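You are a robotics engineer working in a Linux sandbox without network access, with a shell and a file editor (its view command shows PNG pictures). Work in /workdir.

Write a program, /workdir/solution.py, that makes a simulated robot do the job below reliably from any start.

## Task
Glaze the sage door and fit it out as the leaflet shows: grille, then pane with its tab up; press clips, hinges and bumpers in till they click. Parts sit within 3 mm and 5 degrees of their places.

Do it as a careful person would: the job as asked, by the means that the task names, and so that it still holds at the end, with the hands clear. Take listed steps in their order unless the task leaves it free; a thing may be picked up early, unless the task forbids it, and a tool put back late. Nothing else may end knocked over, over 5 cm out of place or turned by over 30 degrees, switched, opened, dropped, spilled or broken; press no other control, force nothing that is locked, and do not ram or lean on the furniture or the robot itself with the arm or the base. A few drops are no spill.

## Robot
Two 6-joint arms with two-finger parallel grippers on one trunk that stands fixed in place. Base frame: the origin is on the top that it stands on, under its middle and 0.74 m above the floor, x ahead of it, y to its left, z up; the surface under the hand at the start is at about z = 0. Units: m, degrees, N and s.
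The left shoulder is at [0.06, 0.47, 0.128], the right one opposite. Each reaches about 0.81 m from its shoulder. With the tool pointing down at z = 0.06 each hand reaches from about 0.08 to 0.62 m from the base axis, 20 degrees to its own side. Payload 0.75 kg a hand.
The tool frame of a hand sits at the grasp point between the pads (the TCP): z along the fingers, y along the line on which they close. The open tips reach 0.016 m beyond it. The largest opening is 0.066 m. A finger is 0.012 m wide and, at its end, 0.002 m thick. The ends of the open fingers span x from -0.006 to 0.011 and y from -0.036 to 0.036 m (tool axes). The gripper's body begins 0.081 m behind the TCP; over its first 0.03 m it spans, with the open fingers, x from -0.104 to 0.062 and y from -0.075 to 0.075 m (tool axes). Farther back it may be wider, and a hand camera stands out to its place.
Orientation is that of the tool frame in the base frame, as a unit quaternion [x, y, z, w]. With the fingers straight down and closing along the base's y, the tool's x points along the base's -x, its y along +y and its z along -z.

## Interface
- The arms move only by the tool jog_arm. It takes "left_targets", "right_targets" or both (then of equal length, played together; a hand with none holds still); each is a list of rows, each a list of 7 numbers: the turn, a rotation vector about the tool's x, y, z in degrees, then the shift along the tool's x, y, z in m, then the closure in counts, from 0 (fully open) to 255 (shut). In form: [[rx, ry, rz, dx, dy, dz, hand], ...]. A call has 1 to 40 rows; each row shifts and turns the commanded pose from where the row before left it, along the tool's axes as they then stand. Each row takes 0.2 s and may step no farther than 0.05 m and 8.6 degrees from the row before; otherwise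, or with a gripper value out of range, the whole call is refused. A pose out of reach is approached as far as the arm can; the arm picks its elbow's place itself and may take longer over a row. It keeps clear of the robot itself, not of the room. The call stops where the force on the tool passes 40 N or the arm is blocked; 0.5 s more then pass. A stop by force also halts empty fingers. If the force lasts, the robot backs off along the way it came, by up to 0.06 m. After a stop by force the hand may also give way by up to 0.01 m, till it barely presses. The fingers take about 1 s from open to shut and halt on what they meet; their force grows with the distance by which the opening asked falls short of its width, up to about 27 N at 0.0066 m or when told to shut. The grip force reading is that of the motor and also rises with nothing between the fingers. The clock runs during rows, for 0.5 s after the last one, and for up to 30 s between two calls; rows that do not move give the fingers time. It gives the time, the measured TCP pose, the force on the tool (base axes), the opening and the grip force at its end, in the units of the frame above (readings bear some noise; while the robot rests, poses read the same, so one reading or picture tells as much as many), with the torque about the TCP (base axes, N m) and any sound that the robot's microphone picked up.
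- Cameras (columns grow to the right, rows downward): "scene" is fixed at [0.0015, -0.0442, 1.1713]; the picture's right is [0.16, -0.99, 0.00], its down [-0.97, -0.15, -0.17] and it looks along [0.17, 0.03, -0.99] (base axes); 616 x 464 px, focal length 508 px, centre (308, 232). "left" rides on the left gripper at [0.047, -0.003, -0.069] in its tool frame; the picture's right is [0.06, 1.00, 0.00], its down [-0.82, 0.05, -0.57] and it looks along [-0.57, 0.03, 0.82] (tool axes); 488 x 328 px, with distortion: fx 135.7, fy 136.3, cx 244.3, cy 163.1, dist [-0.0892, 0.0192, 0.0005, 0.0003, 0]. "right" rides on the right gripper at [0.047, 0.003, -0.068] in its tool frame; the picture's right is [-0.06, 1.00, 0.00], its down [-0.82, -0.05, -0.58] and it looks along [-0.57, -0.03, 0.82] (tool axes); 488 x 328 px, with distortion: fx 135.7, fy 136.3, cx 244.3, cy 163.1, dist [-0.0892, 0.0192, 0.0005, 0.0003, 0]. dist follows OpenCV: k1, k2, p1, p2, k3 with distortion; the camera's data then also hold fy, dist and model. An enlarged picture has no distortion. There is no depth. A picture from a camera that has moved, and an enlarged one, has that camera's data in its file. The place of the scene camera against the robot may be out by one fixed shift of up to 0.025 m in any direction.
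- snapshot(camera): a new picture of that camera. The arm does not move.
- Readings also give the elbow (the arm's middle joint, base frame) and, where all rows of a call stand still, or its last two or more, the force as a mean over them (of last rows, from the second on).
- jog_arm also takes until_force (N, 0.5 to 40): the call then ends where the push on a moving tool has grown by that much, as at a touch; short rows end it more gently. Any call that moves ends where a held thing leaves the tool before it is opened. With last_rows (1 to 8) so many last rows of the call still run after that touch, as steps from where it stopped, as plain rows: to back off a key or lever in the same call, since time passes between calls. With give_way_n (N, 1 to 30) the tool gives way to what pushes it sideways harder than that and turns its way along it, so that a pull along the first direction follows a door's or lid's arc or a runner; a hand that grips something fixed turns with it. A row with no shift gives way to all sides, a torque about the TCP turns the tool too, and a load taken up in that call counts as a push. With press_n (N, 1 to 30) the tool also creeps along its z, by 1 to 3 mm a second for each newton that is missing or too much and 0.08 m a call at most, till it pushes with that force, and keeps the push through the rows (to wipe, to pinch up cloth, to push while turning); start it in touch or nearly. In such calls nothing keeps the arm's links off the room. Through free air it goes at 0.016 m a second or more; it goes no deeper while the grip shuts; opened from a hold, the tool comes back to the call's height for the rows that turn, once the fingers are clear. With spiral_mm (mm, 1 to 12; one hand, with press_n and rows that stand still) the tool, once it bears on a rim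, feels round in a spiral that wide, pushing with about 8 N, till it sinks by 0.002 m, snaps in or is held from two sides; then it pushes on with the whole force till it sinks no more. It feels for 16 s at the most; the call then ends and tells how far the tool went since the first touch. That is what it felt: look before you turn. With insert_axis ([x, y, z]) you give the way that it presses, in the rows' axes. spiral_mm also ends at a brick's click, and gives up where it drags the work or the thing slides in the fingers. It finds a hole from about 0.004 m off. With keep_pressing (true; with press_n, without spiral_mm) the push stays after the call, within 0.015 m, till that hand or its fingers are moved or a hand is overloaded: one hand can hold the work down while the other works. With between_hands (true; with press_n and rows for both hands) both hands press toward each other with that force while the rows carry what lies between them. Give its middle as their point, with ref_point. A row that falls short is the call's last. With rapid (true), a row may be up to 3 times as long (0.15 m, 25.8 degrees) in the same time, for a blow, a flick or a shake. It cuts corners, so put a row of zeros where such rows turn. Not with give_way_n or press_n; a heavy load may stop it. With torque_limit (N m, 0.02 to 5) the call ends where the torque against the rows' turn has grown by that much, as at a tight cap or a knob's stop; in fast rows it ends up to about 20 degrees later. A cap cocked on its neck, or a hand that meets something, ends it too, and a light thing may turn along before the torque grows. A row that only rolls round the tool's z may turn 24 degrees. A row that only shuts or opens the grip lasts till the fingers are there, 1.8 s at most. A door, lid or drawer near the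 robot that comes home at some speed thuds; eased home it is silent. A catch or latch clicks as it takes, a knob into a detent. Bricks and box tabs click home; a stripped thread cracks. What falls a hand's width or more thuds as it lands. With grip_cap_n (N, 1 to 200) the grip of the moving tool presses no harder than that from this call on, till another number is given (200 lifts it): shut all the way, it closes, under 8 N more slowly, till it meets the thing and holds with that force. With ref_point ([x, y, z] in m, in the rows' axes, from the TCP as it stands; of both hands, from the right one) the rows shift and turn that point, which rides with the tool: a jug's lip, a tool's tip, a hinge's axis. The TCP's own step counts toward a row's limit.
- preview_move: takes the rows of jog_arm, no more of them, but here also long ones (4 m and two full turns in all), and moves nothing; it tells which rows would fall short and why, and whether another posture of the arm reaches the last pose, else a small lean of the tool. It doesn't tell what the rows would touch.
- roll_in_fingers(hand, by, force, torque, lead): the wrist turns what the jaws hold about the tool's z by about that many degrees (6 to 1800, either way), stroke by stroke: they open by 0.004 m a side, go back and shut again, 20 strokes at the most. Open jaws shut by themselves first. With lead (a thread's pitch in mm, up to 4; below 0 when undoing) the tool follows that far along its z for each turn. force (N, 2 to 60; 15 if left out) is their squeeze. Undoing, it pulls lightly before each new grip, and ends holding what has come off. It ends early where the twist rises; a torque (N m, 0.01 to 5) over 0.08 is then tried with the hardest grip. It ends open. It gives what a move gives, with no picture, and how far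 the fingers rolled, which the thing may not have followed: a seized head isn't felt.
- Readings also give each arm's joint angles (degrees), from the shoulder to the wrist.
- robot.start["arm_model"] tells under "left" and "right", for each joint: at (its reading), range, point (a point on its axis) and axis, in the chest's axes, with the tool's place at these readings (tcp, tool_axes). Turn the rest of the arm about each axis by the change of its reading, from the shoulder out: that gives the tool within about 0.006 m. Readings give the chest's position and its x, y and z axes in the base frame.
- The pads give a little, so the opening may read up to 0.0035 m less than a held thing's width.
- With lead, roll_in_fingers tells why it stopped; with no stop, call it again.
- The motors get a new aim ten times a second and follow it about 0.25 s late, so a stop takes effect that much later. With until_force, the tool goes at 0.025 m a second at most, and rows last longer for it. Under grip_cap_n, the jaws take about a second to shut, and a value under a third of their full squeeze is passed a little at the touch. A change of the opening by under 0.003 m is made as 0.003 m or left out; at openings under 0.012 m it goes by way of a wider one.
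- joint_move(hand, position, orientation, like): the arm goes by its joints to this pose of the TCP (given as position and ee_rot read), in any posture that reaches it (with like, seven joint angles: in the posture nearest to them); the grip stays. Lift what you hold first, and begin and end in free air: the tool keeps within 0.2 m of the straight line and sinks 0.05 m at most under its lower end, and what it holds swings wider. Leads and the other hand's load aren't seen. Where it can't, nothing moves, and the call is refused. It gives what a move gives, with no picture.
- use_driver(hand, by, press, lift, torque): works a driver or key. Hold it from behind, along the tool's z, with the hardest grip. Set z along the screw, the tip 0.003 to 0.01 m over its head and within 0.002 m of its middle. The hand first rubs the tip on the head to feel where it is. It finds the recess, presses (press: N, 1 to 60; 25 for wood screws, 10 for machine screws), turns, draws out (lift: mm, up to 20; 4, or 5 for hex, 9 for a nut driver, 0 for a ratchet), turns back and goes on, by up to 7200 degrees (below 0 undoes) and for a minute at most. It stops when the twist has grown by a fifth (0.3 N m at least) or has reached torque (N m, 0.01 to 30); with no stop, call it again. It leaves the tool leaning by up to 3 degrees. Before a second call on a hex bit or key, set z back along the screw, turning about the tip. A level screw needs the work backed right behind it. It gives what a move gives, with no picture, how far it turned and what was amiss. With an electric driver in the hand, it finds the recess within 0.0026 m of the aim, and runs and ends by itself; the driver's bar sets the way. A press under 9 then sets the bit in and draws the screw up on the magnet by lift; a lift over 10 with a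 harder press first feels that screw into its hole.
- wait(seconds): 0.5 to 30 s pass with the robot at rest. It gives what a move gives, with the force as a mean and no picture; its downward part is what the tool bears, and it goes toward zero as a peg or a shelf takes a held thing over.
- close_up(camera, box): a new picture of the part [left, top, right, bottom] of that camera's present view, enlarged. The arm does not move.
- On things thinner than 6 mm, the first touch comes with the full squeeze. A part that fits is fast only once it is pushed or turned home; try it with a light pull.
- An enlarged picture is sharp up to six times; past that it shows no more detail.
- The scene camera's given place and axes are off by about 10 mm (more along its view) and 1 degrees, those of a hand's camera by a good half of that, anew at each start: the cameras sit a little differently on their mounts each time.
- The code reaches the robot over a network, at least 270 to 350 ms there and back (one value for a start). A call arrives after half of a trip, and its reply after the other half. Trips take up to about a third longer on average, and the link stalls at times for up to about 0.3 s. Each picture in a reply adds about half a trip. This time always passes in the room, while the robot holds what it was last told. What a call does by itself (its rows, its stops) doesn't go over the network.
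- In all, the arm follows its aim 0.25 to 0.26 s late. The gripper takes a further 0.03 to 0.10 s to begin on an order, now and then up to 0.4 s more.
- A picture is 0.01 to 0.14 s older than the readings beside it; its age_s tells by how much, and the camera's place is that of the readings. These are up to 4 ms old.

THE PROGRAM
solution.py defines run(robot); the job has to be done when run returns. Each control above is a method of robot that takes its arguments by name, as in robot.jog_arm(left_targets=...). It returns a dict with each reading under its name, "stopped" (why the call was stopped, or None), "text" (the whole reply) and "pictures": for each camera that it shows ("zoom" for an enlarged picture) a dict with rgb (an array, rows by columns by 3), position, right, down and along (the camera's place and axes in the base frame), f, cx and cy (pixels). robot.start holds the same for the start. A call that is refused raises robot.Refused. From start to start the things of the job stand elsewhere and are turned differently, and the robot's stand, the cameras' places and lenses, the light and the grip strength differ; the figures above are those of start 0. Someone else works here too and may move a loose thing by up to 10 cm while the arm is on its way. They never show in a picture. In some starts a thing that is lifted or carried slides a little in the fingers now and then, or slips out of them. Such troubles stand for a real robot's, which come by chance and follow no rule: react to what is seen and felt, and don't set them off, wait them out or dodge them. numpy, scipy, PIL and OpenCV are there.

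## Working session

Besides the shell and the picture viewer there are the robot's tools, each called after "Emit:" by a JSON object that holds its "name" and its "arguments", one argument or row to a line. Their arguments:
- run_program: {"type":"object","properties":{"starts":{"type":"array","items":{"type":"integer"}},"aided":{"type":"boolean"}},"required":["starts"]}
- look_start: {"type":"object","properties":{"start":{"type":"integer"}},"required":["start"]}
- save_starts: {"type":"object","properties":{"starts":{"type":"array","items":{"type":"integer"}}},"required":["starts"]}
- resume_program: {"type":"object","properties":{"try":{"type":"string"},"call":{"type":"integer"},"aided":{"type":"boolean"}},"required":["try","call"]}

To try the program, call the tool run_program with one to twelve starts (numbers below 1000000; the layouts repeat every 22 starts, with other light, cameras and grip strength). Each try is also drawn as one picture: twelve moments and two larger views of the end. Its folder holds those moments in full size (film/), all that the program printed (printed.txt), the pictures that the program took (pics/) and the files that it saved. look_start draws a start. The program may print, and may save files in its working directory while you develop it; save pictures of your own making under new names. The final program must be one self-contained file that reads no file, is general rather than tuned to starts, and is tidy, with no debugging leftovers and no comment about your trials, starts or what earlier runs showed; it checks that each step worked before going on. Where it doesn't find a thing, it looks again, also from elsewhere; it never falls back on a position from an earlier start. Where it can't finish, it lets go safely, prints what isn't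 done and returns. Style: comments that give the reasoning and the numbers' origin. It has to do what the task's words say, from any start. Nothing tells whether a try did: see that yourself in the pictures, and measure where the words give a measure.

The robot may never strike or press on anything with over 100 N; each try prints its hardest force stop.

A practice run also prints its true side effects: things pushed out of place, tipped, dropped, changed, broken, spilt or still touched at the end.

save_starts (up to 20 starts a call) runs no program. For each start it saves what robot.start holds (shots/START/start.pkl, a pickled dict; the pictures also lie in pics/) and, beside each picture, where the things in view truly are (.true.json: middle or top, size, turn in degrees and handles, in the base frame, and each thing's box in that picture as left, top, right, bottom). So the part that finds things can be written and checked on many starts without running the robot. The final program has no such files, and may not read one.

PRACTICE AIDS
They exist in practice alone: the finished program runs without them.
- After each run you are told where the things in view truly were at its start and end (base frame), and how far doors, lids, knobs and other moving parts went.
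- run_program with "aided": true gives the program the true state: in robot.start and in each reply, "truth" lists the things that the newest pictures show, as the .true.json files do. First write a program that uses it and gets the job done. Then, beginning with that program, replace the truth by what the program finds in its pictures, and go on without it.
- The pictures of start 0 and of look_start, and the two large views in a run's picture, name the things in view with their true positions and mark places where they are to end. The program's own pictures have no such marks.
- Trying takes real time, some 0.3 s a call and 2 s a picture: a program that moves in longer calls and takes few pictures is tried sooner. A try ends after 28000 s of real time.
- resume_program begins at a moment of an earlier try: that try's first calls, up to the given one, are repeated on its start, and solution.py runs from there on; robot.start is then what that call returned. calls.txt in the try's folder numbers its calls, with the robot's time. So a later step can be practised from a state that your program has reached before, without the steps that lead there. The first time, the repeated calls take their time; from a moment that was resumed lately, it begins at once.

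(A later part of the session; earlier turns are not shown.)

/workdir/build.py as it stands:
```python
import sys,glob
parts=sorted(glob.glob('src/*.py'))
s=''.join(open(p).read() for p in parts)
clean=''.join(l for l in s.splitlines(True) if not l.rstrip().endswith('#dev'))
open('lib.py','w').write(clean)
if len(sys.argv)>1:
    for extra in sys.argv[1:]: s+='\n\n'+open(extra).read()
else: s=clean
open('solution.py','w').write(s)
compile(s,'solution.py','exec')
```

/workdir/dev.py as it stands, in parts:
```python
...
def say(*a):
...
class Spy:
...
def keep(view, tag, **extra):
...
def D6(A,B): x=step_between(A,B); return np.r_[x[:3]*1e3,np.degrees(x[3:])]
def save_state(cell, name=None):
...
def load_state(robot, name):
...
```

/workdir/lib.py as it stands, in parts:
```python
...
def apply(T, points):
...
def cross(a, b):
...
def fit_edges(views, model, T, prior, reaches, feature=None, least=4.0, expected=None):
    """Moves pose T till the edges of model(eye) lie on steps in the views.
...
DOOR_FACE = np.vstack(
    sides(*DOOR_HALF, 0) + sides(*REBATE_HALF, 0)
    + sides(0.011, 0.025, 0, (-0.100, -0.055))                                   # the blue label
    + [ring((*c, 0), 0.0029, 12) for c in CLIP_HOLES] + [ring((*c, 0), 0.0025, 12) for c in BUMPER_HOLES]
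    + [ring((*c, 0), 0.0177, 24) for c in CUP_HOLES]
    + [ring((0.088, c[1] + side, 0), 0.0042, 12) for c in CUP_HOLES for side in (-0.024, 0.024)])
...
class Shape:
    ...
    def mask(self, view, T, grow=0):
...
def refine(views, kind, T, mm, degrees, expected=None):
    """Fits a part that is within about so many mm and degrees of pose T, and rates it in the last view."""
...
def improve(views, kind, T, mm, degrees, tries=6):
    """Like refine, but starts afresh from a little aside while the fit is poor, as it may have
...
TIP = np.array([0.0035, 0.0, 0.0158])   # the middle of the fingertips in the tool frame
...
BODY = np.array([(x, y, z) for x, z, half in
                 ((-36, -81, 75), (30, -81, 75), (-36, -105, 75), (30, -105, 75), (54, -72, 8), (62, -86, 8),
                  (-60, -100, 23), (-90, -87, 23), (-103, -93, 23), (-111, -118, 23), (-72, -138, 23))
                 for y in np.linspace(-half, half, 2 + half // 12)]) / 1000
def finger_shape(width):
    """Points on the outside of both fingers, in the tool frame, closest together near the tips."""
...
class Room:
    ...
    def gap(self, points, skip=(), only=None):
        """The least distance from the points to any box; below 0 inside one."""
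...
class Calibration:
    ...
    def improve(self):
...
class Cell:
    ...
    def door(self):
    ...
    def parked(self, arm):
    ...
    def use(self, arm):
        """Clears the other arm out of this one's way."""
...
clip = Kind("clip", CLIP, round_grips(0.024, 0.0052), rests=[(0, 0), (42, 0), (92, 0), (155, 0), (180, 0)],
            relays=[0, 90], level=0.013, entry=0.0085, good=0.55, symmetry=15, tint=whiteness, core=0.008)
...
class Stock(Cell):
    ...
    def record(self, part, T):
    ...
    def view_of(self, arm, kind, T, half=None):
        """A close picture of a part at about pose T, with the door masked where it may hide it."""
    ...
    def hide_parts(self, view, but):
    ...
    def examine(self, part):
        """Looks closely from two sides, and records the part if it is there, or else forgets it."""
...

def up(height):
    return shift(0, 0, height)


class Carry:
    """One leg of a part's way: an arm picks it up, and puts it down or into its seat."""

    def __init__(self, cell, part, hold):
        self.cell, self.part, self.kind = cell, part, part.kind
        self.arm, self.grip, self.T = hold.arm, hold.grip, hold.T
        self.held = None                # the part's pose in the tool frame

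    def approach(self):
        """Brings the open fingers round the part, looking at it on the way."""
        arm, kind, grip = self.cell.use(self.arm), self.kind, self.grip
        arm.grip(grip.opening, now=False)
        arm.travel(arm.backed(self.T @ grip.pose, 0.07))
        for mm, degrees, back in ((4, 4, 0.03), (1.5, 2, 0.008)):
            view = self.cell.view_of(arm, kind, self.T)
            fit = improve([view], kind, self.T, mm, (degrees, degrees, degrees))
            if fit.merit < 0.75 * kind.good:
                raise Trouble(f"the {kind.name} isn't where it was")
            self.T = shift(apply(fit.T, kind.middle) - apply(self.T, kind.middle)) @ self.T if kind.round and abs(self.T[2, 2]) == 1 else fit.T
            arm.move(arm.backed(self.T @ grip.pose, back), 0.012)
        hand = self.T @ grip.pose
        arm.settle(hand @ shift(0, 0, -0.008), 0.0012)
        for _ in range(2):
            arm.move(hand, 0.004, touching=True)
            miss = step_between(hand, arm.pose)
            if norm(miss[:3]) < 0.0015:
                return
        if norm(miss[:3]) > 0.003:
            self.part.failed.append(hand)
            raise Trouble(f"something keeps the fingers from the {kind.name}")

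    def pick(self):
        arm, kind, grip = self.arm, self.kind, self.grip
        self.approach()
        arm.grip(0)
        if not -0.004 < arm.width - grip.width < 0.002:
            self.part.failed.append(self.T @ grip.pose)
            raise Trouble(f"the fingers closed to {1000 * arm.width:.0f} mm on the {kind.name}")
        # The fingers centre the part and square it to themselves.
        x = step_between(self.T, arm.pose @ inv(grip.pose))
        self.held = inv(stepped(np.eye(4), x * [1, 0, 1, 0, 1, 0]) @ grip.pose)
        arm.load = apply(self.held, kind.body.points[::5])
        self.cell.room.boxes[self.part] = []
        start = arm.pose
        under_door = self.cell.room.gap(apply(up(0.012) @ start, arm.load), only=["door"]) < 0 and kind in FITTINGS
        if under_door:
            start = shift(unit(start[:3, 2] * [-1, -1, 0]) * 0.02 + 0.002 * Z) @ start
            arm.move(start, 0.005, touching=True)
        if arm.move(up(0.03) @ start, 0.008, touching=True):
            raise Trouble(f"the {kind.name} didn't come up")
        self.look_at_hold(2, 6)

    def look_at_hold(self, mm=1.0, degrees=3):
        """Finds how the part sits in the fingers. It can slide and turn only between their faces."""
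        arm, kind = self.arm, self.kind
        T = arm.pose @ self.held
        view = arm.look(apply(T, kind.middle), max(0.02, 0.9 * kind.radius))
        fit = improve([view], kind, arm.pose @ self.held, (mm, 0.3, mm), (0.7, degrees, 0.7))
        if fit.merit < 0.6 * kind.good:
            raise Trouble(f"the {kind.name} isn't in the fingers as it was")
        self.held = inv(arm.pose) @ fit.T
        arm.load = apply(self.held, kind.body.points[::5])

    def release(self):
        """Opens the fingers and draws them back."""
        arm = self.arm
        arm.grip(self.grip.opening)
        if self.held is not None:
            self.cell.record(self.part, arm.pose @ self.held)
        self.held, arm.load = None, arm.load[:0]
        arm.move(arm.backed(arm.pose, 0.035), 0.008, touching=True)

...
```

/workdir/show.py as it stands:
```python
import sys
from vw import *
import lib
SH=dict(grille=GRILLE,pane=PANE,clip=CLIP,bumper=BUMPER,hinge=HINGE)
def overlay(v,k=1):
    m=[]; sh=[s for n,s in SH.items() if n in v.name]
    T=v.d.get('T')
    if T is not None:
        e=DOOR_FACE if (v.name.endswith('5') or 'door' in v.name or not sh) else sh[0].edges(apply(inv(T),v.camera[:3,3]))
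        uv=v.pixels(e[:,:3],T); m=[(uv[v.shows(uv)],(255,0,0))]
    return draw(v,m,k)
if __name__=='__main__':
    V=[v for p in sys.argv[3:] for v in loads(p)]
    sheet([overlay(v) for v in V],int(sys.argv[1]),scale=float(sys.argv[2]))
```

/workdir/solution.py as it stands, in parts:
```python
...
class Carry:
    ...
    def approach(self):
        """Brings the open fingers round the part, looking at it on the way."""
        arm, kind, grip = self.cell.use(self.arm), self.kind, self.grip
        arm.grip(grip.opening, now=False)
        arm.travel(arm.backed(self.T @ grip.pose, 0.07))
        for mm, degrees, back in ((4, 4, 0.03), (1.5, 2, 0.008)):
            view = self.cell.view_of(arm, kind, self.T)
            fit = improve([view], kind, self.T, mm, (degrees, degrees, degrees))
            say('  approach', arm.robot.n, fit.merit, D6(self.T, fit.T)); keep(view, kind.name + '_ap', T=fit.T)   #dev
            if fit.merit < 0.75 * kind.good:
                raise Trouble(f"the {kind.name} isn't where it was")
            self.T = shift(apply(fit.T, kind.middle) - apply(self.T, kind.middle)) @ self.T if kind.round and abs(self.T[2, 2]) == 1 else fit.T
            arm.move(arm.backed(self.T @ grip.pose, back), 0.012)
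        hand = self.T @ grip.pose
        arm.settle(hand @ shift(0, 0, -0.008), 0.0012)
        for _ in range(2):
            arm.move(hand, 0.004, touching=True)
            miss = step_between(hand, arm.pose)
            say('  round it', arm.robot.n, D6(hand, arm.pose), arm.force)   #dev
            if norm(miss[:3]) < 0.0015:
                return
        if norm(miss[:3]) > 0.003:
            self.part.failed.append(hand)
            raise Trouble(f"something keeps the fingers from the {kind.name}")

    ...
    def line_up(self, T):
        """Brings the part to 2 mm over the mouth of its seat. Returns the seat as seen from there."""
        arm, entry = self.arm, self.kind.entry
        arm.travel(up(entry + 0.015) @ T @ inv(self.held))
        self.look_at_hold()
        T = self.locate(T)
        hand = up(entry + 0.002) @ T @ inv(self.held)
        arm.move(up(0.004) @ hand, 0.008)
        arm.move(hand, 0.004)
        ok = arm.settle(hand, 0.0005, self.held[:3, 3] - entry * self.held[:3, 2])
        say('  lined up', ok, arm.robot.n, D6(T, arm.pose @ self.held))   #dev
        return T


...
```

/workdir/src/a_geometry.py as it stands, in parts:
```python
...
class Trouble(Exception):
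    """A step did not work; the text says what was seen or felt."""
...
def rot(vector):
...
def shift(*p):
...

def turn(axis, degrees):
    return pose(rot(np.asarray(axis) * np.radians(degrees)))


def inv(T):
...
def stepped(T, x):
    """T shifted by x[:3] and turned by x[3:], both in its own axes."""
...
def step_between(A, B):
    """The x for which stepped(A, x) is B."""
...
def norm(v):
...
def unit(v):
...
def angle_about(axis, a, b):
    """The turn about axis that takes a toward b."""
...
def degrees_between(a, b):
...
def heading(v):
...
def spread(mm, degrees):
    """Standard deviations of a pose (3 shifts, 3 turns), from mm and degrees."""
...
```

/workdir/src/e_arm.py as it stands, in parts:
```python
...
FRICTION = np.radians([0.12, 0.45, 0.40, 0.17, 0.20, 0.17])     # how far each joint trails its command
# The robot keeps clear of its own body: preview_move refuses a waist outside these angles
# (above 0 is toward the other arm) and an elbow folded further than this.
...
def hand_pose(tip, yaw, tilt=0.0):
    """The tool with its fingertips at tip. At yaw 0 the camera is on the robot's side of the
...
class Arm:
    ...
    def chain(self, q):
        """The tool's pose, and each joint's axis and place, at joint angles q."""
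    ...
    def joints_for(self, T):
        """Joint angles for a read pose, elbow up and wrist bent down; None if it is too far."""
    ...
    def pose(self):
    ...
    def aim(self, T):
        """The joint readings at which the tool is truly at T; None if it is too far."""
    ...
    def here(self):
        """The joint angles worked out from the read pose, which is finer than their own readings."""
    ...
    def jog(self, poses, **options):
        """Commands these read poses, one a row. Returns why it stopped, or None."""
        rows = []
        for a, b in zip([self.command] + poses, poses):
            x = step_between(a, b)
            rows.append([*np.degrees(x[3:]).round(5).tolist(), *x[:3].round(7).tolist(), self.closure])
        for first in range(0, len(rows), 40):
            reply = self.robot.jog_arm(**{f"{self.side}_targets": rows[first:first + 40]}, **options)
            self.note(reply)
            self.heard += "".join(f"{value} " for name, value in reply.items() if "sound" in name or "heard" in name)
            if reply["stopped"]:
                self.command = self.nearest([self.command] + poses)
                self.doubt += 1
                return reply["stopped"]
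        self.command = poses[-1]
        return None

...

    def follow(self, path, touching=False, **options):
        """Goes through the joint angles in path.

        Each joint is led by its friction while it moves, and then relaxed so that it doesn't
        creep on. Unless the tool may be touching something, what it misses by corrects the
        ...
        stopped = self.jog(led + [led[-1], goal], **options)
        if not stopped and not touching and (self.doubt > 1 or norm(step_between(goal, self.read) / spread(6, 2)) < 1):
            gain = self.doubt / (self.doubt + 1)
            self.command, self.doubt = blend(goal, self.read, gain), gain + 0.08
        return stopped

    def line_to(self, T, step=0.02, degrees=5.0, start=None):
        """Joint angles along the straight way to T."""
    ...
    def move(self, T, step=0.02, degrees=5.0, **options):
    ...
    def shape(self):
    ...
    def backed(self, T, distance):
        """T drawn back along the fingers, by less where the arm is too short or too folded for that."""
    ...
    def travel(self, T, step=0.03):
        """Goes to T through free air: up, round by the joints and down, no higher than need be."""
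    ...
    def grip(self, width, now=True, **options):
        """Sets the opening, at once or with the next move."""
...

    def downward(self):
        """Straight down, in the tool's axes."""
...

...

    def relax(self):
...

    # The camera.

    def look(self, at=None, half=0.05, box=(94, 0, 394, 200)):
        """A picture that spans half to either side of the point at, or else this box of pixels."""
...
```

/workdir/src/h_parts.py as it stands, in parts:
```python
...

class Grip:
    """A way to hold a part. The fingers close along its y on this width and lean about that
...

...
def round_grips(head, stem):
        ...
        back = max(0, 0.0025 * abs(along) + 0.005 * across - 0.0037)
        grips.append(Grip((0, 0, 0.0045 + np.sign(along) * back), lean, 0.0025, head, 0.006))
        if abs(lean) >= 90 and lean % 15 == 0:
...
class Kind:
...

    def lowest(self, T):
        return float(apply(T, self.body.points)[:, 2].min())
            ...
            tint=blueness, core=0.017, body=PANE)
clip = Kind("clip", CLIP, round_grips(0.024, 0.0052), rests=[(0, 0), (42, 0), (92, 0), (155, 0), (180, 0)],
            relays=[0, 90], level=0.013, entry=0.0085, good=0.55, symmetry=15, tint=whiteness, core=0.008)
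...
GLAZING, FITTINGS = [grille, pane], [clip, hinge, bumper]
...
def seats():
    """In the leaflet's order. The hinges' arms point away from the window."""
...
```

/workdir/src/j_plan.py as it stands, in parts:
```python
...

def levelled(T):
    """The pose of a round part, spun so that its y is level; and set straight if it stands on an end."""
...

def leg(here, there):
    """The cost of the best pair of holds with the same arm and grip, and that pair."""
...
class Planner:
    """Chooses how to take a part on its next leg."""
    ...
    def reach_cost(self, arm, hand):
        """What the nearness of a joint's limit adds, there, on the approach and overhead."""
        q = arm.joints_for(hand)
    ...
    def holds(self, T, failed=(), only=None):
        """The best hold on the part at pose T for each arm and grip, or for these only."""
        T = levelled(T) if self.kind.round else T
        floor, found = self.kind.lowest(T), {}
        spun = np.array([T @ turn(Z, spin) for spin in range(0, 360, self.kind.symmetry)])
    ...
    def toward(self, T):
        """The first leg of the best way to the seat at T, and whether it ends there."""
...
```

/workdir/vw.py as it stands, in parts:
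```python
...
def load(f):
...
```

```bash
cd /workdir && grep -n "snap" runs/024_start22/mycalls.txt | cut -c1-700 | head -3; cat > exp7.py <<'E'
K=np.array([43,265,227,10.4,37,10.4])
def run(robot):
    robot=Spy(robot)
    try:
        cell=load_state(robot,'/workdir/runs/022_start22/state142.pkl'); D=[]
        def rec(tag):
            r=robot.last; F=np.array(r.get(arm.side+'_mean force',r[arm.side+'_ft_force'])); M=np.array(r[arm.side+'_moment']); q=arm.here(); qc=arm.joints_for(arm.command)
            tool,axes,pts=arm.chain(q); J=np.c_[np.cross(axes,tool[:3,3]-pts),axes]; tau=-J@np.r_[F,M]
            say(tag,'F',F,'M',M,'tip',apply(arm.pose,TIP)*1e3,'dq',np.degrees(qc-q),'pred',np.degrees(tau/K))
        for arm,spot,yaw,tilt in ((cell.right,(-.097,.05,0),60,0),(cell.right,(.097,0,0),50,25),(cell.right,(-.097,-.1,0),-20,-40)):
            cell.use(arm); arm.grip(0,False); p=apply(cell.door,spot); H=hand_pose(p,yaw,tilt)
            arm.travel(up(.02)@H); arm.move(up(.005)@H); arm.grip(0); rec('free')
            arm.move(up(-.001)@H,.003,touching=True); arm.grip(0); rec('touch'); c0=arm.command; q0=arm.here()
            tool,axes,pts=arm.chain(q0); tip=apply(tool,TIP); tau=np.cross(axes,tip-pts)@(-Z)
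            last=0
            for f in (10,20,30,0):
                P=[arm.chain(q0+g*tau/K+(FRICTION*np.clip(g*tau/K/FRICTION,-1,1)))[0] for g in np.linspace(last,f,6)[1:]]; last=f
                arm.jog(P+[P[-1]]*3); rec('model %d'%f)
            arm.move(up(.02)@H,touching=True); arm.move(up(.03)@H); arm.grip(0); rec('free')
    except Exception: say(traceback.format_exc()); print(traceback.format_exc()[-600:])
E
python3 build.py dev.py exp7.py
```

```text
53:195 jog_arm {'right_targets': 6, 'press_n': 22, 'insert_axis': [-0.11073304854906058, 0.023505579727406276, 0.9935721814144698]} t=425.9 p=[0.4092, -0.0049, 0.0669] F=[-6.4, -8.6, 22.8] w=0.0221 g=30.1 stop=None {'left_mean force': [0.28, 0.09, 0.02], 'right_mean force': [-5.1, -6.31, 20.26], "right joints allow a turn about the tool's z of": [280.0, -60.0], 'heard': 'snap', 'pictures': {}, 'text': ["right joints allow a turn about the tool's z of: [280.0, -60.0]", 'heard: snap']}
```

Emit:
{"name": "resume_program", "arguments": {
  "try": "022_start22",
  "call": 142
}}

```text
start 22: the program ran to its end; ended at 408 s after 37 calls; force stops 2, the hardest at 43 N; side effects: none; picture: runs/025_start22/film.png
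truly, at the start (base frame, m): glazing grille middle [0.427, 0.325, 0.025], turned -13.0 degrees; acrylic pane middle [0.468, 0.496, 0.036], turned -13.0 degrees; glazing clip middle [0.406, -0.212, 0.009], turned -149.0 degrees; glazing clip middle [0.358, -0.326, 0.018], turned 125.0 degrees; glazing clip middle [0.144, -0.337, 0.009], turned -29.0 degrees; glazing clip middle [0.276, -0.511, 0.009], turned -132.0 degrees; press-in hinge middle [0.118, -0.236, 0.014], turned -55.0 degrees; press-in hinge middle [0.293, -0.413, 0.023], turned -46.0 degrees; stem bumper middle [0.178, -0.077, 0.006], turned 175.0 degrees; stem bumper middle [0.254, -0.235, 0.015], turned 174.0 degrees; sage door middle [0.335, -0.005, 0.04], turned -90.0 degrees; fittings board middle [0.321, -0.334, 0.014], turned -90.0 degrees; leaflet middle [0.635, -0.132, 0.133], turned -83.0 degrees
truly, at the end (base frame, m): glazing grille middle [0.336, -0.005, 0.041], turned 90.0 degrees; acrylic pane middle [0.468, 0.496, 0.036], turned -13.0 degrees; glazing clip middle [0.358, -0.326, 0.018], turned 125.0 degrees; glazing clip middle [0.144, -0.337, 0.009], turned -29.0 degrees; glazing clip middle [0.276, -0.511, 0.009], turned -132.0 degrees; press-in hinge middle [0.118, -0.236, 0.014], turned -55.0 degrees; press-in hinge middle [0.293, -0.413, 0.023], turned -46.0 degrees; stem bumper middle [0.178, -0.077, 0.006], turned 175.0 degrees; sage door middle [0.335, -0.005, 0.04], turned -90.0 degrees; glazing rest middle [0.448, 0.41, 0.011], turned -103.0 degrees; fittings board middle [0.321, -0.334, 0.014], turned -90.0 degrees; leaflet middle [0.635, -0.132, 0.133], turned -83.0 degrees
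```

```bash
cd /workdir && cut -c1-220 runs/025_start22/log.txt
```

```text
free F [-1.9  -5.51 -0.67] M [ 0.07 -0.05 -0.01] tip [237.93  40.71  51.76] dq [ 0.01 -0.18 -0.14  0.11 -0.21 -0.  ] pred [ 0.01 -0.14 -0.38  0.3  -1.67 -0.03]
touch F [-1.05 -3.25  3.36] M [-0.06 -0.02 -0.01] tip [238.37  41.6   50.04] dq [ 0.03 -0.01  0.21  0.13 -0.59  0.04] pred [ 0.06  0.34  0.03  0.19 -1.14 -0.07]
model 10 F [-1.55 -1.42 16.4 ] M [ 0.14 -0.05 -0.01] tip [238.44  41.66  49.83] dq [-0.22  1.54  1.24 -0.22 -0.2  -0.26] pred [-0.72  1.94  1.15 -1.77 -0.37 -0.02]
model 20 F [-1.01  1.54 29.17] M [ 0.   -0.01 -0.06] tip [238.51  41.69  49.71] dq [-0.47  2.9   1.62 -0.21  0.04 -0.5 ] pred [-0.98  3.45  2.25 -2.49  0.33 -0.33]
model 30 F [-1.62  2.37 37.62] M [-0.11 -0.01  0.01] tip [240.35  40.99  50.24] dq [-0.52  2.97  1.57  0.45  0.05 -0.54] pred [-1.69  4.43  2.9  -2.96  0.35  0.05]
model 0 F [ 1.08  3.36 -1.4 ] M [-0.12 -0.04  0.02] tip [237.58  50.64  75.14] dq [-0.56  1.79  1.55  0.44 -0.12 -0.64] pred [-0.06 -0.16  0.06  0.38  0.91  0.11]
free F [ 0.64  1.63 -1.83] M [ 0.06 -0.06  0.  ] tip [236.54  50.35 101.38] dq [-0.26  0.8   0.36  0.21  0.26 -0.25] pred [ 0.07 -0.2  -0.04  0.36  0.63  0.03]
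free F [-1.76 -1.31  0.46] M [-0.12  0.02  0.02] tip [429.11  -1.91  80.27] dq [-0.16  2.55 -0.29 -1.52  0.42  0.65] pred [-0.47  0.02 -0.12 -0.07 -0.69  0.23]
touch F [-1.2  -1.41 -0.18] M [ 0.11 -0.02 -0.01] tip [430.59  -1.65  75.33] dq [-0.16  2.48  0.04 -1.16  0.25 -0.12] pred [-0.04 -0.02 -0.11 -0.3  -0.38 -0.16]
model 10 F [2.55 2.89 0.04] M [0.06 0.   0.01] tip [422.02  -6.39  68.92] dq [-0.05  1.98  0.35 -1.82  0.45  0.4 ] pred [ 0.16  0.05  0.27 -0.14  1.15 -0.03]
model 20 F [-0.79 -1.08  0.29] M [ 0.05  0.02 -0.02] tip [415.21 -16.03  54.03] dq [-0.13  2.64  0.45 -1.77  0.04  0.3 ] pred [ 0.06  0.03 -0.06 -0.21 -0.31 -0.19]
model 30 F [ 2.75  3.88 12.19] M [ 0.09 -0.12 -0.02] tip [414.59 -18.11  52.05] dq [-0.26  3.91  1.2  -1.54  1.3   0.45] pred [-0.15  1.6   1.48 -0.72  2.99  0.01]
model 0 F [ 0.45  0.51 -1.89] M [-0.12  0.08  0.05] tip [425.29  -0.07  84.91] dq [-0.11  1.48 -0.97 -1.49  0.4   0.47] pred [-0.03 -0.27 -0.18  0.28 -0.32  0.23]
free F [-1.73 -2.35 -1.27] M [ 0.09 -0.05 -0.04] tip [428.01  -3.46  99.93] dq [-0.15  2.15 -0.46 -1.39  0.44  0.03] pred [ 0.13 -0.15 -0.27  0.08 -0.82 -0.21]
free F [-0.84 -0.92  0.11] M [-0.03  0.02  0.01] tip [ 236.32 -101.25   73.66] dq [-0.14  2.52 -0.22 -1.39  0.1   0.85] pred [-0.19 -0.01 -0.09  0.46 -0.41 -0.09]
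touch F [-0.26 -0.14 -0.15] M [-0.06 -0.03  0.  ] tip [ 236.71 -100.31   67.19] dq [-0.18  2.36 -0.07 -1.43  0.12  0.77] pred [-0.09 -0.02 -0.03  0.43 -0.06 -0.15]
model 10 F [2.04 1.5  0.21] M [0.01 0.09 0.02] tip [ 245.33 -113.61   59.44] dq [-0.09  2.21  0.32 -1.76 -0.1   0.96] pred [ 0.55  0.03  0.19 -0.84  0.6  -0.01]
model 20 F [-1.59  3.92 16.19] M [ 0.06  0.16 -0.02] tip [ 250.24 -121.76   53.03] dq [-1.03  3.57  0.72 -3.75 -0.23  0.7 ] pred [ -1.77   1.38   1.02 -12.63  -1.3   -0.1 ]
model 30 F [-5.82  8.39 38.22] M [ 0.   -0.08 -0.02] tip [ 250.3  -122.13   52.62] dq [-2.88  4.13  1.23  0.05  0.35  0.94] pred [ -4.93   3.29   2.37 -26.23  -2.75  -0.02]
model 0 F [ 0.01  0.36 -1.96] M [-0.03 -0.1  -0.02] tip [224.17 -87.12  90.97] dq [-2.87  3.28  0.72  0.4   0.43  1.02] pred [-0.05 -0.16 -0.09  1.38  0.36 -0.  ]
free F [-1.14 -1.2  -1.28] M [-0.02 -0.03  0.  ] tip [223.25 -94.51 108.01] dq [-1.13  1.43  0.37  0.16  0.05  0.3 ] pred [-0.29 -0.11 -0.19  1.4  -0.35 -0.02]
```

```bash
cd /workdir && python3 show.py 4 0.7 'runs/024_start22/v18[46]*' 'runs/024_start22/v187*' 'runs/024_start22/v201*' 'runs/024_start22/v21[356]*' 'runs/024_start22/v234*'; ls runs/024_start22/ | grep "^v" | tr '\n' ' '
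```

```text
v144_pane_ap.pkl v146_pane_ap.pkl v157_pane_ih.pkl v159_pane_ih.pkl v160_door.pkl v174_pane_after.pkl v177_clip_ap.pkl v179_clip_ap.pkl v184_clip_ih.pkl v186_clip_ih.pkl v187_door.pkl v201_clip_after.pkl v204_clip_ap.pkl v206_clip_ap.pkl v213_clip_ih.pkl v215_clip_ih.pkl v216_door.pkl v234_clip_after.pkl v236_hinge_ap.pkl v238_hinge_ap.pkl 
```

View /workdir/tmp/a.png

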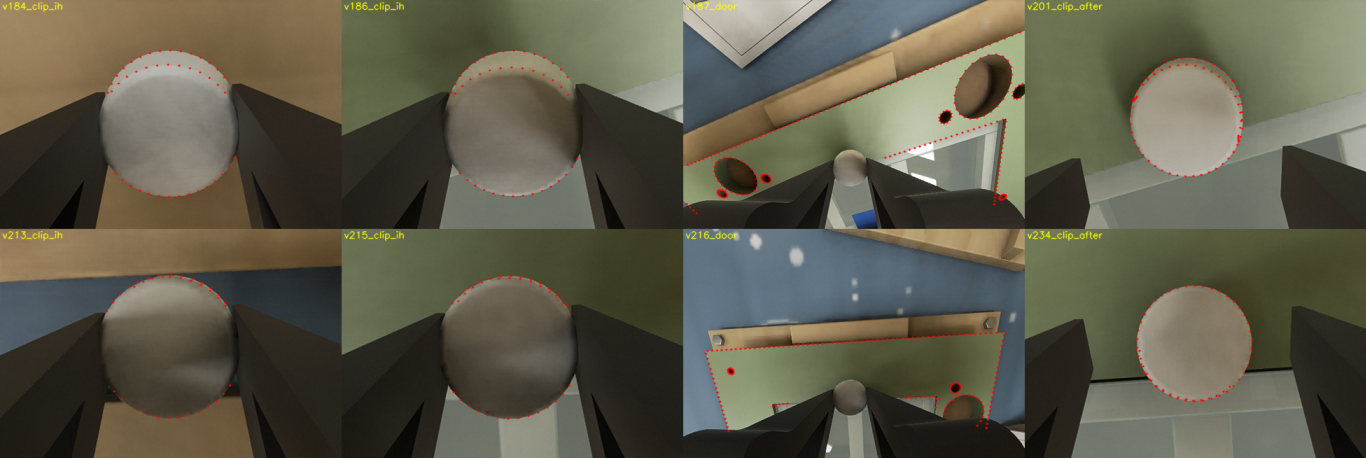

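```bash
cd /workdir
python3 - <<'E'
p='/workdir/src/e_arm.py'; s=open(p).read()
a=s.index('            self.heard += '); b=s.index('    def follow(')
s=s[:a]+'''            self.heard += reply.get("heard", "")
            if reply["stopped"]:        # a stop puts the command back on the tool
                self.command, self.doubt = self.read, 9.0
                return reply["stopped"]
        self.command = poses[-1]
        return None

'''+s[b:]
s=s.replace('''        if not stopped and not touching and (self.doubt > 1 or norm(step_between(goal, self.read) / spread(6, 2)) < 1):
            gain = self.doubt / (self.doubt + 1)
''','''        if not stopped and not touching:
            self.doubt += max(0, norm(step_between(goal, self.read) / spread(1, 0.5)) ** 2 - 5)
            gain = self.doubt / (self.doubt + 1)
''')
a=s.index('    def downward(self):'); b=s.index('    # The camera.')
s=s[:a]+'''    def push(self, forces, heard):
        """Pushes straight down with the fingertips, with one force after another till this sound
        is heard, and lets off again.

        A command straight below the tips would push sideways too, as the arm is far softer that
        way. So each joint is wound up by just the torque that it has to give."""
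        q = self.here()
        tool, axes, points = self.chain(q)
        per_newton = -np.cross(axes, apply(tool, TIP) - points)[:, 2] / STIFFNESS
        self.heard, wound, short = "", 0.0, -4.0

        def wind(to):
            return [self.chain(q + newtons * per_newton)[0] for newtons in np.linspace(wound, to, 6)[1:]]
        for force in forces:
            ramp = wind(force + short)
            if self.jog(ramp + [ramp[-1]] * 3):
                return heard in self.heard
            wound = force + short
            short = float(np.clip(wound - self.force[2], -8, 6))
            say('  push', force, self.robot.n, self.force, apply(self.pose, TIP) * 1e3, self.heard)   #dev
            if heard in self.heard:
                break
        self.jog(wind(0))
        return heard in self.heard

    def feel_round(self):
        """Lets the robot feel for an opening in a spiral, and takes its push off afterwards: a
        stop on force puts the command back on the tool."""
        self.jog([self.command] * 3, press_n=8, spiral_mm=4, insert_axis=(-self.pose[2, :3]).tolist())
        self.jog([up(-0.002 * k) @ self.command for k in (1, 2, 3, 4)], until_force=1.5)

'''+s[b:]
s=s.replace('''# The robot keeps clear of its own body''','''STIFFNESS = np.array([50, 300, 260, 12, 42, 12])                 # N m a radian, from pushes on the door
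# The robot keeps clear of its own body''')
open(p,'w').write(s)

p='/workdir/src/a_geometry.py'; s=open(p).read()
s=s.replace('''def turn(axis, degrees):''','''def up(height):
    return shift(0, 0, height)


def turn(axis, degrees):''')
open(p,'w').write(s)

p='/workdir/src/j_plan.py'; s=open(p).read()
a=s.index('def levelled(T):'); b=s.index('def leg(')
s=s[:a]+s[b:]
s=s.replace("T = levelled(T) if self.kind.round else T\n        floor","T = self.kind.at_rest(T)\n        floor")
open(p,'w').write(s)

p='/workdir/src/h_parts.py'; s=open(p).read()
s=s.replace('''    def lowest(self, T):''','''    def at_rest(self, T, like=None):
        """A round part's pitch shows poorly in pictures, so one near a rest is taken to be in it.
        Its spin is free: its y is made level, or near that of another pose."""
        if not self.round:
            return T
        pitch = degrees_between(T[:3, 2], Z)
        rest = min((rest[0] for rest in self.rests), key=lambda rest: abs(rest - pitch))
        pitch = rest if abs(rest - pitch) < 5.5 else pitch
        R = turn(Z, heading(T[:3, 2]) if pitch % 180 else 0) @ turn(Y, pitch)
        if like is not None:
            R = R @ pose(rot(Z * angle_about(R[:3, 2], R[:3, 1], like[:3, 1])))
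        return shift(apply(T, HEAD)) @ R @ shift(-HEAD)

    def lowest(self, T):''')
s=s.replace('''class Grip:''','''HEAD = np.array([0, 0, 0.0045])         # the middle of a clip's or a bumper's head


class Grip:''')
s=s.replace("grips.append(Grip((0, 0, 0.0045 + np.sign(along) * back), lean","grips.append(Grip(HEAD + np.sign(along) * back * Z, lean")
s=s.replace("(42, 0), (92, 0), (155, 0)","(41, 0), (93, 0), (155, 0)")
open(p,'w').write(s)
E
cat > src/k_hands.py <<'E'


# ---------------------------------------------------------------- handling a part

def likeliest(misses):
    """Where to try next for a hole that is expected at the origin, give or take 0.9 mm, and
    takes a stem from about 0.7 mm off, after these misses. Moves scatter by 0.5 mm."""
    grid = np.mgrid[-20:21, -20:21].transpose(1, 2, 0) * 0.0002
    chance = np.exp(-0.5 * (grid ** 2).sum(2) / 0.0009 ** 2)
    for miss in misses:
        chance *= 1 - 0.95 * np.exp(-(np.linalg.norm(grid - miss, axis=2) / 0.0007) ** 4)
    chance = cv2.GaussianBlur(chance, (0, 0), 3)
    return np.r_[grid[np.unravel_index(chance.argmax(), chance.shape)], 0]


class Carry:
    """One leg of a part's way: an arm picks it up, and puts it down or into its seat."""

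    def __init__(self, cell, part, hold):
        self.cell, self.part, self.kind = cell, part, part.kind
        self.arm, self.grip, self.T = hold.arm, hold.grip, hold.T
        self.held = None                # the part's pose in the tool frame

    def approach(self):
        """Brings the open fingers round the part, looking at it on the way."""
        arm, kind, grip = self.cell.use(self.arm), self.kind, self.grip
        arm.grip(grip.opening, now=False)
        arm.travel(arm.backed(self.T @ grip.pose, 0.07))
        for mm, degrees, back in ((4, 4, 0.03), (1.5, 2, 0.012)):
            view = self.cell.view_of(arm, kind, self.T)
            fit = improve([view], kind, self.T, mm, degrees)
            say('  approach', arm.robot.n, fit.merit, D6(self.T, fit.T)); keep(view, kind.name + '_ap', T=fit.T)   #dev
            if fit.merit < 0.75 * kind.good:
                raise Trouble(f"the {kind.name} isn't where it was")
            self.T = kind.at_rest(fit.T, like=self.T)
            arm.move(arm.backed(self.T @ grip.pose, back), 0.012)
        hand = self.T @ grip.pose
        for _ in range(2):
            arm.move(hand, 0.004, touching=True)
            miss = norm(apply(hand, TIP) - apply(arm.pose, TIP))
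            say('  round it', arm.robot.n, D6(hand, arm.pose), arm.force)   #dev
            if miss < 0.0015:
                return
        if miss > 0.003:
            self.part.failed.append(hand)
            raise Trouble(f"something keeps the fingers from the {kind.name}")

    def pick(self):
        arm, kind, grip = self.arm, self.kind, self.grip
        self.approach()
        arm.grip(0)
        say('  gripped', arm.robot.n, arm.width * 1e3, D6(self.T @ grip.pose, arm.pose))   #dev
        if not -0.004 < arm.width - grip.width < 0.002:
            self.part.failed.append(self.T @ grip.pose)
            raise Trouble(f"the fingers closed to {1000 * arm.width:.0f} mm on the {kind.name}")
        # The fingers centre the part and square it to themselves.
        x = step_between(self.T, arm.pose @ inv(grip.pose))
        self.held = inv(stepped(np.eye(4), x * [1, 0, 1, 0, 1, 0]) @ grip.pose)
        arm.load = apply(self.held, kind.body.points[::5])
        self.cell.room.boxes[self.part] = []
        start = arm.pose
        if kind in FITTINGS and self.cell.room.gap(apply(up(0.012) @ start, arm.load), only=["door"]) < 0:
            start = shift(unit(start[:3, 2] * [-1, -1, 0]) * 0.02 + 0.002 * Z) @ start      # out from under the door
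            arm.move(start, 0.005, touching=True)
        if arm.move(up(0.03) @ start, 0.008, touching=True):
            raise Trouble(f"the {kind.name} didn't come up")
        self.look_at_hold()

    def look_at_hold(self):
        """Finds how the part sits in the fingers. It can slide and turn only between their faces.
        Small turns of a round part show poorly, so it counts as unturned unless that fits badly."""
        arm, kind = self.arm, self.kind
        T = arm.pose @ self.held
        view = arm.look(apply(T, kind.middle), max(0.02, 0.9 * kind.radius))
        fit = improve([view], kind, T, (2, 0.3, 2), (0.5, 8, 0.5))
        say('  in hand', arm.robot.n, fit.merit, fit.share, D6(T, fit.T), 'w', arm.width * 1e3)   #dev
        if kind.round and np.degrees(abs(step_between(T, fit.T)[4])) < 5:
            fit = refine([view], kind, T, (2, 0.3, 2), 0.01)
            say('    unturned', fit.merit, fit.share, D6(T, fit.T))   #dev
        keep(view, kind.name + '_ih', T=fit.T)   #dev
        if fit.share < 0.4:
            raise Trouble(f"the {kind.name} isn't in the fingers as it was")
        self.held = inv(arm.pose) @ fit.T
        arm.load = apply(self.held, kind.body.points[::5])

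    def release(self):
        """Opens the fingers and draws them back."""
        arm = self.arm
        if self.held is not None:
            self.cell.record(self.part, arm.pose @ self.held)
        arm.grip(self.grip.opening)
        self.held, arm.load = None, arm.load[:0]
        arm.move(arm.backed(arm.pose, 0.04), 0.008, touching=True)
        arm.doubt += 3

    def put_down(self, T):
        arm = self.arm
        arm.travel(up(0.02) @ T @ inv(self.held))
        self.look_at_hold()
        arm.move(up(0.006) @ T @ inv(self.held), 0.008)
        arm.move(up(-0.001) @ T @ inv(self.held), 0.002, touching=True)
        say('  put', arm.robot.n, D6(T, arm.pose @ self.held))   #dev
        self.release()

    def locate(self, T):
        """The seat at T as this arm sees it from here, for the door has some play in its jig."""
        arm, cell = self.arm, self.cell
        views = [arm.look(box=(64, 0, 424, 242))] + [arm.look(T[:3, 3], 0.8 * self.kind.radius) for _ in range(self.kind in FITTINGS)]
        for view in views:
            cell.hide_parts(view, self.part)
            view.hidden |= self.kind.shape.mask(view, arm.pose @ self.held, 3)
        fit = fit_edges(views, door_face, cell.door, spread((1.5, 1.5, 0.7), (0.2, 0.2, 0.4)), (4, 3, 2, 1.5, 1))
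        seen = fit.T @ inv(cell.door) @ T
        say('  door', arm.robot.n, fit.share, fit.count, (seen[:3, 3] - T[:3, 3]) * 1e3)   #dev
        if self.kind in FITTINGS:       # its own holes, enlarged, count for more than the rest
            near = DOOR_FACE[np.linalg.norm(DOOR_FACE[:, :3] - apply(inv(cell.door), T[:3, 3]), axis=1) < 0.6 * self.kind.radius - 0.002 * self.kind.round]
            hole = fit_edges(views[1:], lambda eye: near, fit.T, spread((1, 1, 0.01), 0.001), (8, 5, 3, 2, 1.5))
            if hole.share > 0.6 and hole.count > 7:
                seen = hole.T @ inv(cell.door) @ T
            say('  hole', hole.share, hole.count, (seen[:3, 3] - T[:3, 3]) * 1e3); keep(views[1], 'door', T=hole.T)   #dev
        return seen if fit.share > 0.5 else T

    def height(self, T):
        return float((self.arm.pose @ self.held)[2, 3] - T[2, 3])

    def line_up(self, T):
        """Brings the part over the mouth of its seat. Returns the seat as seen from near there."""
        arm, kind = self.arm, self.kind
        hand = up(kind.entry + 0.02) @ T @ inv(self.held)
        # First a little aside, so that the part doesn't hide its hole from the camera.
        aside = shift(unit(hand[:3, 0] * [-1, -1, 0]) * (kind in FITTINGS) * min(0.025, 2 * kind.radius)) @ hand
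        arm.travel(aside if arm.margin(arm.aim(aside)) > 0 else hand)
        self.look_at_hold()
        T = self.locate(T)
        arm.move(up(kind.entry + 0.008) @ T @ inv(self.held), 0.008)
        arm.move(up(kind.entry + 0.004) @ T @ inv(self.held), 0.004)
        say('  lined up', arm.robot.n, D6(T, arm.pose @ self.held))   #dev
        return T

    def peck(self, T):
        """Lowers a fitting lightly into its hole. If it lands on the rim, it is lifted and tried a
        little aside: dragging it would turn it in the fingers."""
        arm, entry, misses = self.arm, self.kind.entry, []
        for _ in range(8):
            hand = shift(likeliest(misses)) @ T @ inv(self.held)
            over = up(entry + 0.0025) @ hand
            lift = arm.line_to(up(0.003) @ arm.pose, 0.002) if misses else []
            if arm.follow(lift + [arm.aim(over)] * 2 + arm.line_to(up(entry - 0.0045) @ hand, 0.002, start=over), touching=True):
                return False
            end = apply(arm.pose @ self.held, -entry * Z)
            say('  peck', arm.robot.n, (end - T[:3, 3]) * 1e3, D6(T, arm.pose @ self.held)[3:], arm.force)   #dev
            if end[2] < T[2, 3] - 0.0022:
                arm.move(up(-0.001) @ arm.pose @ self.held @ up(-self.height(T)) @ inv(self.held), 0.002, touching=True)
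                return True
            misses.append((end - T[:3, 3])[:2])
        return False

    def lay_in(self, T):
        """Lowers the grille or the pane into the rebate, and feels round if an edge lands on the rim."""
        self.arm.move(up(-0.005) @ T @ inv(self.held), 0.003, touching=True)
        say('  laid', self.arm.robot.n, D6(T, self.arm.pose @ self.held))   #dev
        if self.height(T) > 0.0015:
            self.arm.feel_round()
            say('  felt', self.arm.robot.n, D6(T, self.arm.pose @ self.held))   #dev
        return self.height(T) < 0.0015

    def insert(self, T):
        for _ in range(3):
            seen = self.line_up(T)
            if self.peck(seen) if self.kind in FITTINGS else self.lay_in(seen):
                say('  in', self.arm.robot.n, D6(seen, self.arm.pose @ self.held))   #dev
                return self.release()
            self.arm.move(up(0.02) @ self.arm.pose, 0.005, touching=True)
        raise Trouble(f"the {self.kind.name} doesn't go into its place")
E
cat > src/l_job.py <<'E'


# ---------------------------------------------------------------- the job

class Job(Stock):

    def press_home(self, part):
        """Presses a fitting with the shut fingertips, as upright as they can be there, till it clicks."""
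        kind = part.kind
        top = apply(part.T, (0.001, 0, kind.body.points[:, 2].max()))
        fingers, options = finger_shape(0)[60:], []
        for arm in self.arms:
            for yaw in range(0, 360, 15):
                for tilt in range(-30, 31, 5):
                    hand = hand_pose(top, yaw, tilt)
                    margin = arm.margin(arm.joints_for(up(0.03) @ hand))
                    if margin > 5 and self.room.gap(apply(hand, np.vstack([fingers, BODY])), [part]) > 0.008:
                        slant = tilt * (1.3 - 0.3 * abs(np.cos(np.radians(yaw - heading(top - arm.shoulder)))))
                        options.append((abs(slant) + max(0, 20 - margin) + 6 * self.parked(arm)
                                        + np.degrees(norm(step_between(arm.pose, hand)[3:])) / 60, arm, hand))
        _, arm, hand = min(options, key=lambda option: option[0])
        self.use(arm).grip(0, now=False)
        arm.travel(up(0.03) @ hand)
        view = self.view_of(arm, kind, part.T)
        fit = improve([view], kind, part.T, 2, 2)
        say('  before press', arm.side, arm.robot.n, degrees_between(hand[:3, 2], -Z), fit.merit, D6(part.T, fit.T)); keep(view, kind.name + '_bp', T=fit.T)   #dev
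        arm.move(up(0.006) @ hand, 0.008)
        arm.move(up(-0.0015) @ hand, 0.002, touching=True)
        clicked = arm.push((24, 30, 35), "snap")
        arm.move(up(0.03) @ hand, 0.008, touching=True)
        return clicked
E
cat > exp7.py <<'E'
def run(robot):
    robot=Spy(robot)
    try:
        cell=load_state(robot,'/workdir/runs/022_start22/state142.pkl')
        for seat in cell.seats[1:]:
          for k in range(3):
            free=[p for p in cell.parts if p.kind is seat.kind and not p.seat]
            plans=[(Planner(cell,p).toward(cell.door@seat.T),p) for p in free]
            (cost,a,b,last),part=min(plans,key=lambda p:p[0][0])
            if a is None: break
            say('LEG',seat.kind.name,cost,last,a.arm.side,[round(degrees_between((h.T@h.grip.pose)[:3,2],-Z)) for h in (a,b)])
            c=Carry(cell,part,a); c.pick(); arm=c.arm
            if not last:
                c.put_down(b.T); say('ex',cell.examine(part)); save_state(cell); continue
            c.insert(b.T); part.seat=seat; seat.part=part
            if part.kind in FITTINGS: say('clicked',cell.press_home(part))
            cell.record(part,cell.door@seat.T); save_state(cell); break
    except Exception: say(traceback.format_exc()); print(traceback.format_exc()[-600:])
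E
python3 build.py dev.py exp7.py
```

```text
(no output)
```

Emit:
{"name": "resume_program", "arguments": {
  "try": "022_start22",
  "call": 142
}}

```text
start 22: the program ran to its end; ended at 600 s after 128 calls; force stops 0; side effects: gd clip4 is still touched; picture: runs/026_start22/film.png
truly, at the start (base frame, m): glazing grille middle [0.427, 0.325, 0.025], turned -13.0 degrees; acrylic pane middle [0.468, 0.496, 0.036], turned -13.0 degrees; glazing clip middle [0.406, -0.212, 0.009], turned -149.0 degrees; glazing clip middle [0.358, -0.326, 0.018], turned 125.0 degrees; glazing clip middle [0.144, -0.337, 0.009], turned -29.0 degrees; glazing clip middle [0.276, -0.511, 0.009], turned -132.0 degrees; press-in hinge middle [0.118, -0.236, 0.014], turned -55.0 degrees; press-in hinge middle [0.293, -0.413, 0.023], turned -46.0 degrees; stem bumper middle [0.178, -0.077, 0.006], turned 175.0 degrees; stem bumper middle [0.254, -0.235, 0.015], turned 174.0 degrees; sage door middle [0.335, -0.005, 0.04], turned -90.0 degrees; fittings board middle [0.321, -0.334, 0.014], turned -90.0 degrees; leaflet middle [0.635, -0.132, 0.133], turned -83.0 degrees
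truly, at the end (base frame, m): glazing grille middle [0.335, -0.006, 0.041], turned 90.0 degrees; acrylic pane middle [0.334, -0.006, 0.06], turned -90.0 degrees; glazing clip middle [0.335, 0.119, 0.05], turned -149.0 degrees; glazing clip middle [0.414, -0.006, 0.05], turned -66.0 degrees; glazing clip middle [0.144, -0.337, 0.009], turned -29.0 degrees; glazing clip middle [0.334, -0.13, 0.081], turned -116.0 degrees; press-in hinge middle [0.118, -0.236, 0.014], turned -55.0 degrees; press-in hinge middle [0.293, -0.413, 0.023], turned -46.0 degrees; stem bumper middle [0.254, -0.235, 0.015], turned 174.0 degrees; sage door middle [0.334, -0.006, 0.04], turned -90.0 degrees; fittings board middle [0.321, -0.334, 0.014], turned -90.0 degrees; glazing rest middle [0.448, 0.41, 0.011], turned -103.0 degrees; leaflet middle [0.635, -0.132, 0.133], turned -83.0 degrees
Traceback (most recent call last):
  File "solution.py", line 1788, in run
    c.insert(b.T); part.seat=seat; seat.part=part
    ~~~~~~~~^^^^^
  File "solution.py", line 1687, in insert
    raise Trouble(f"the {self.kind.name} doesn't go into its place")
<run_path>.Trouble: the clip doesn't go into its place
```

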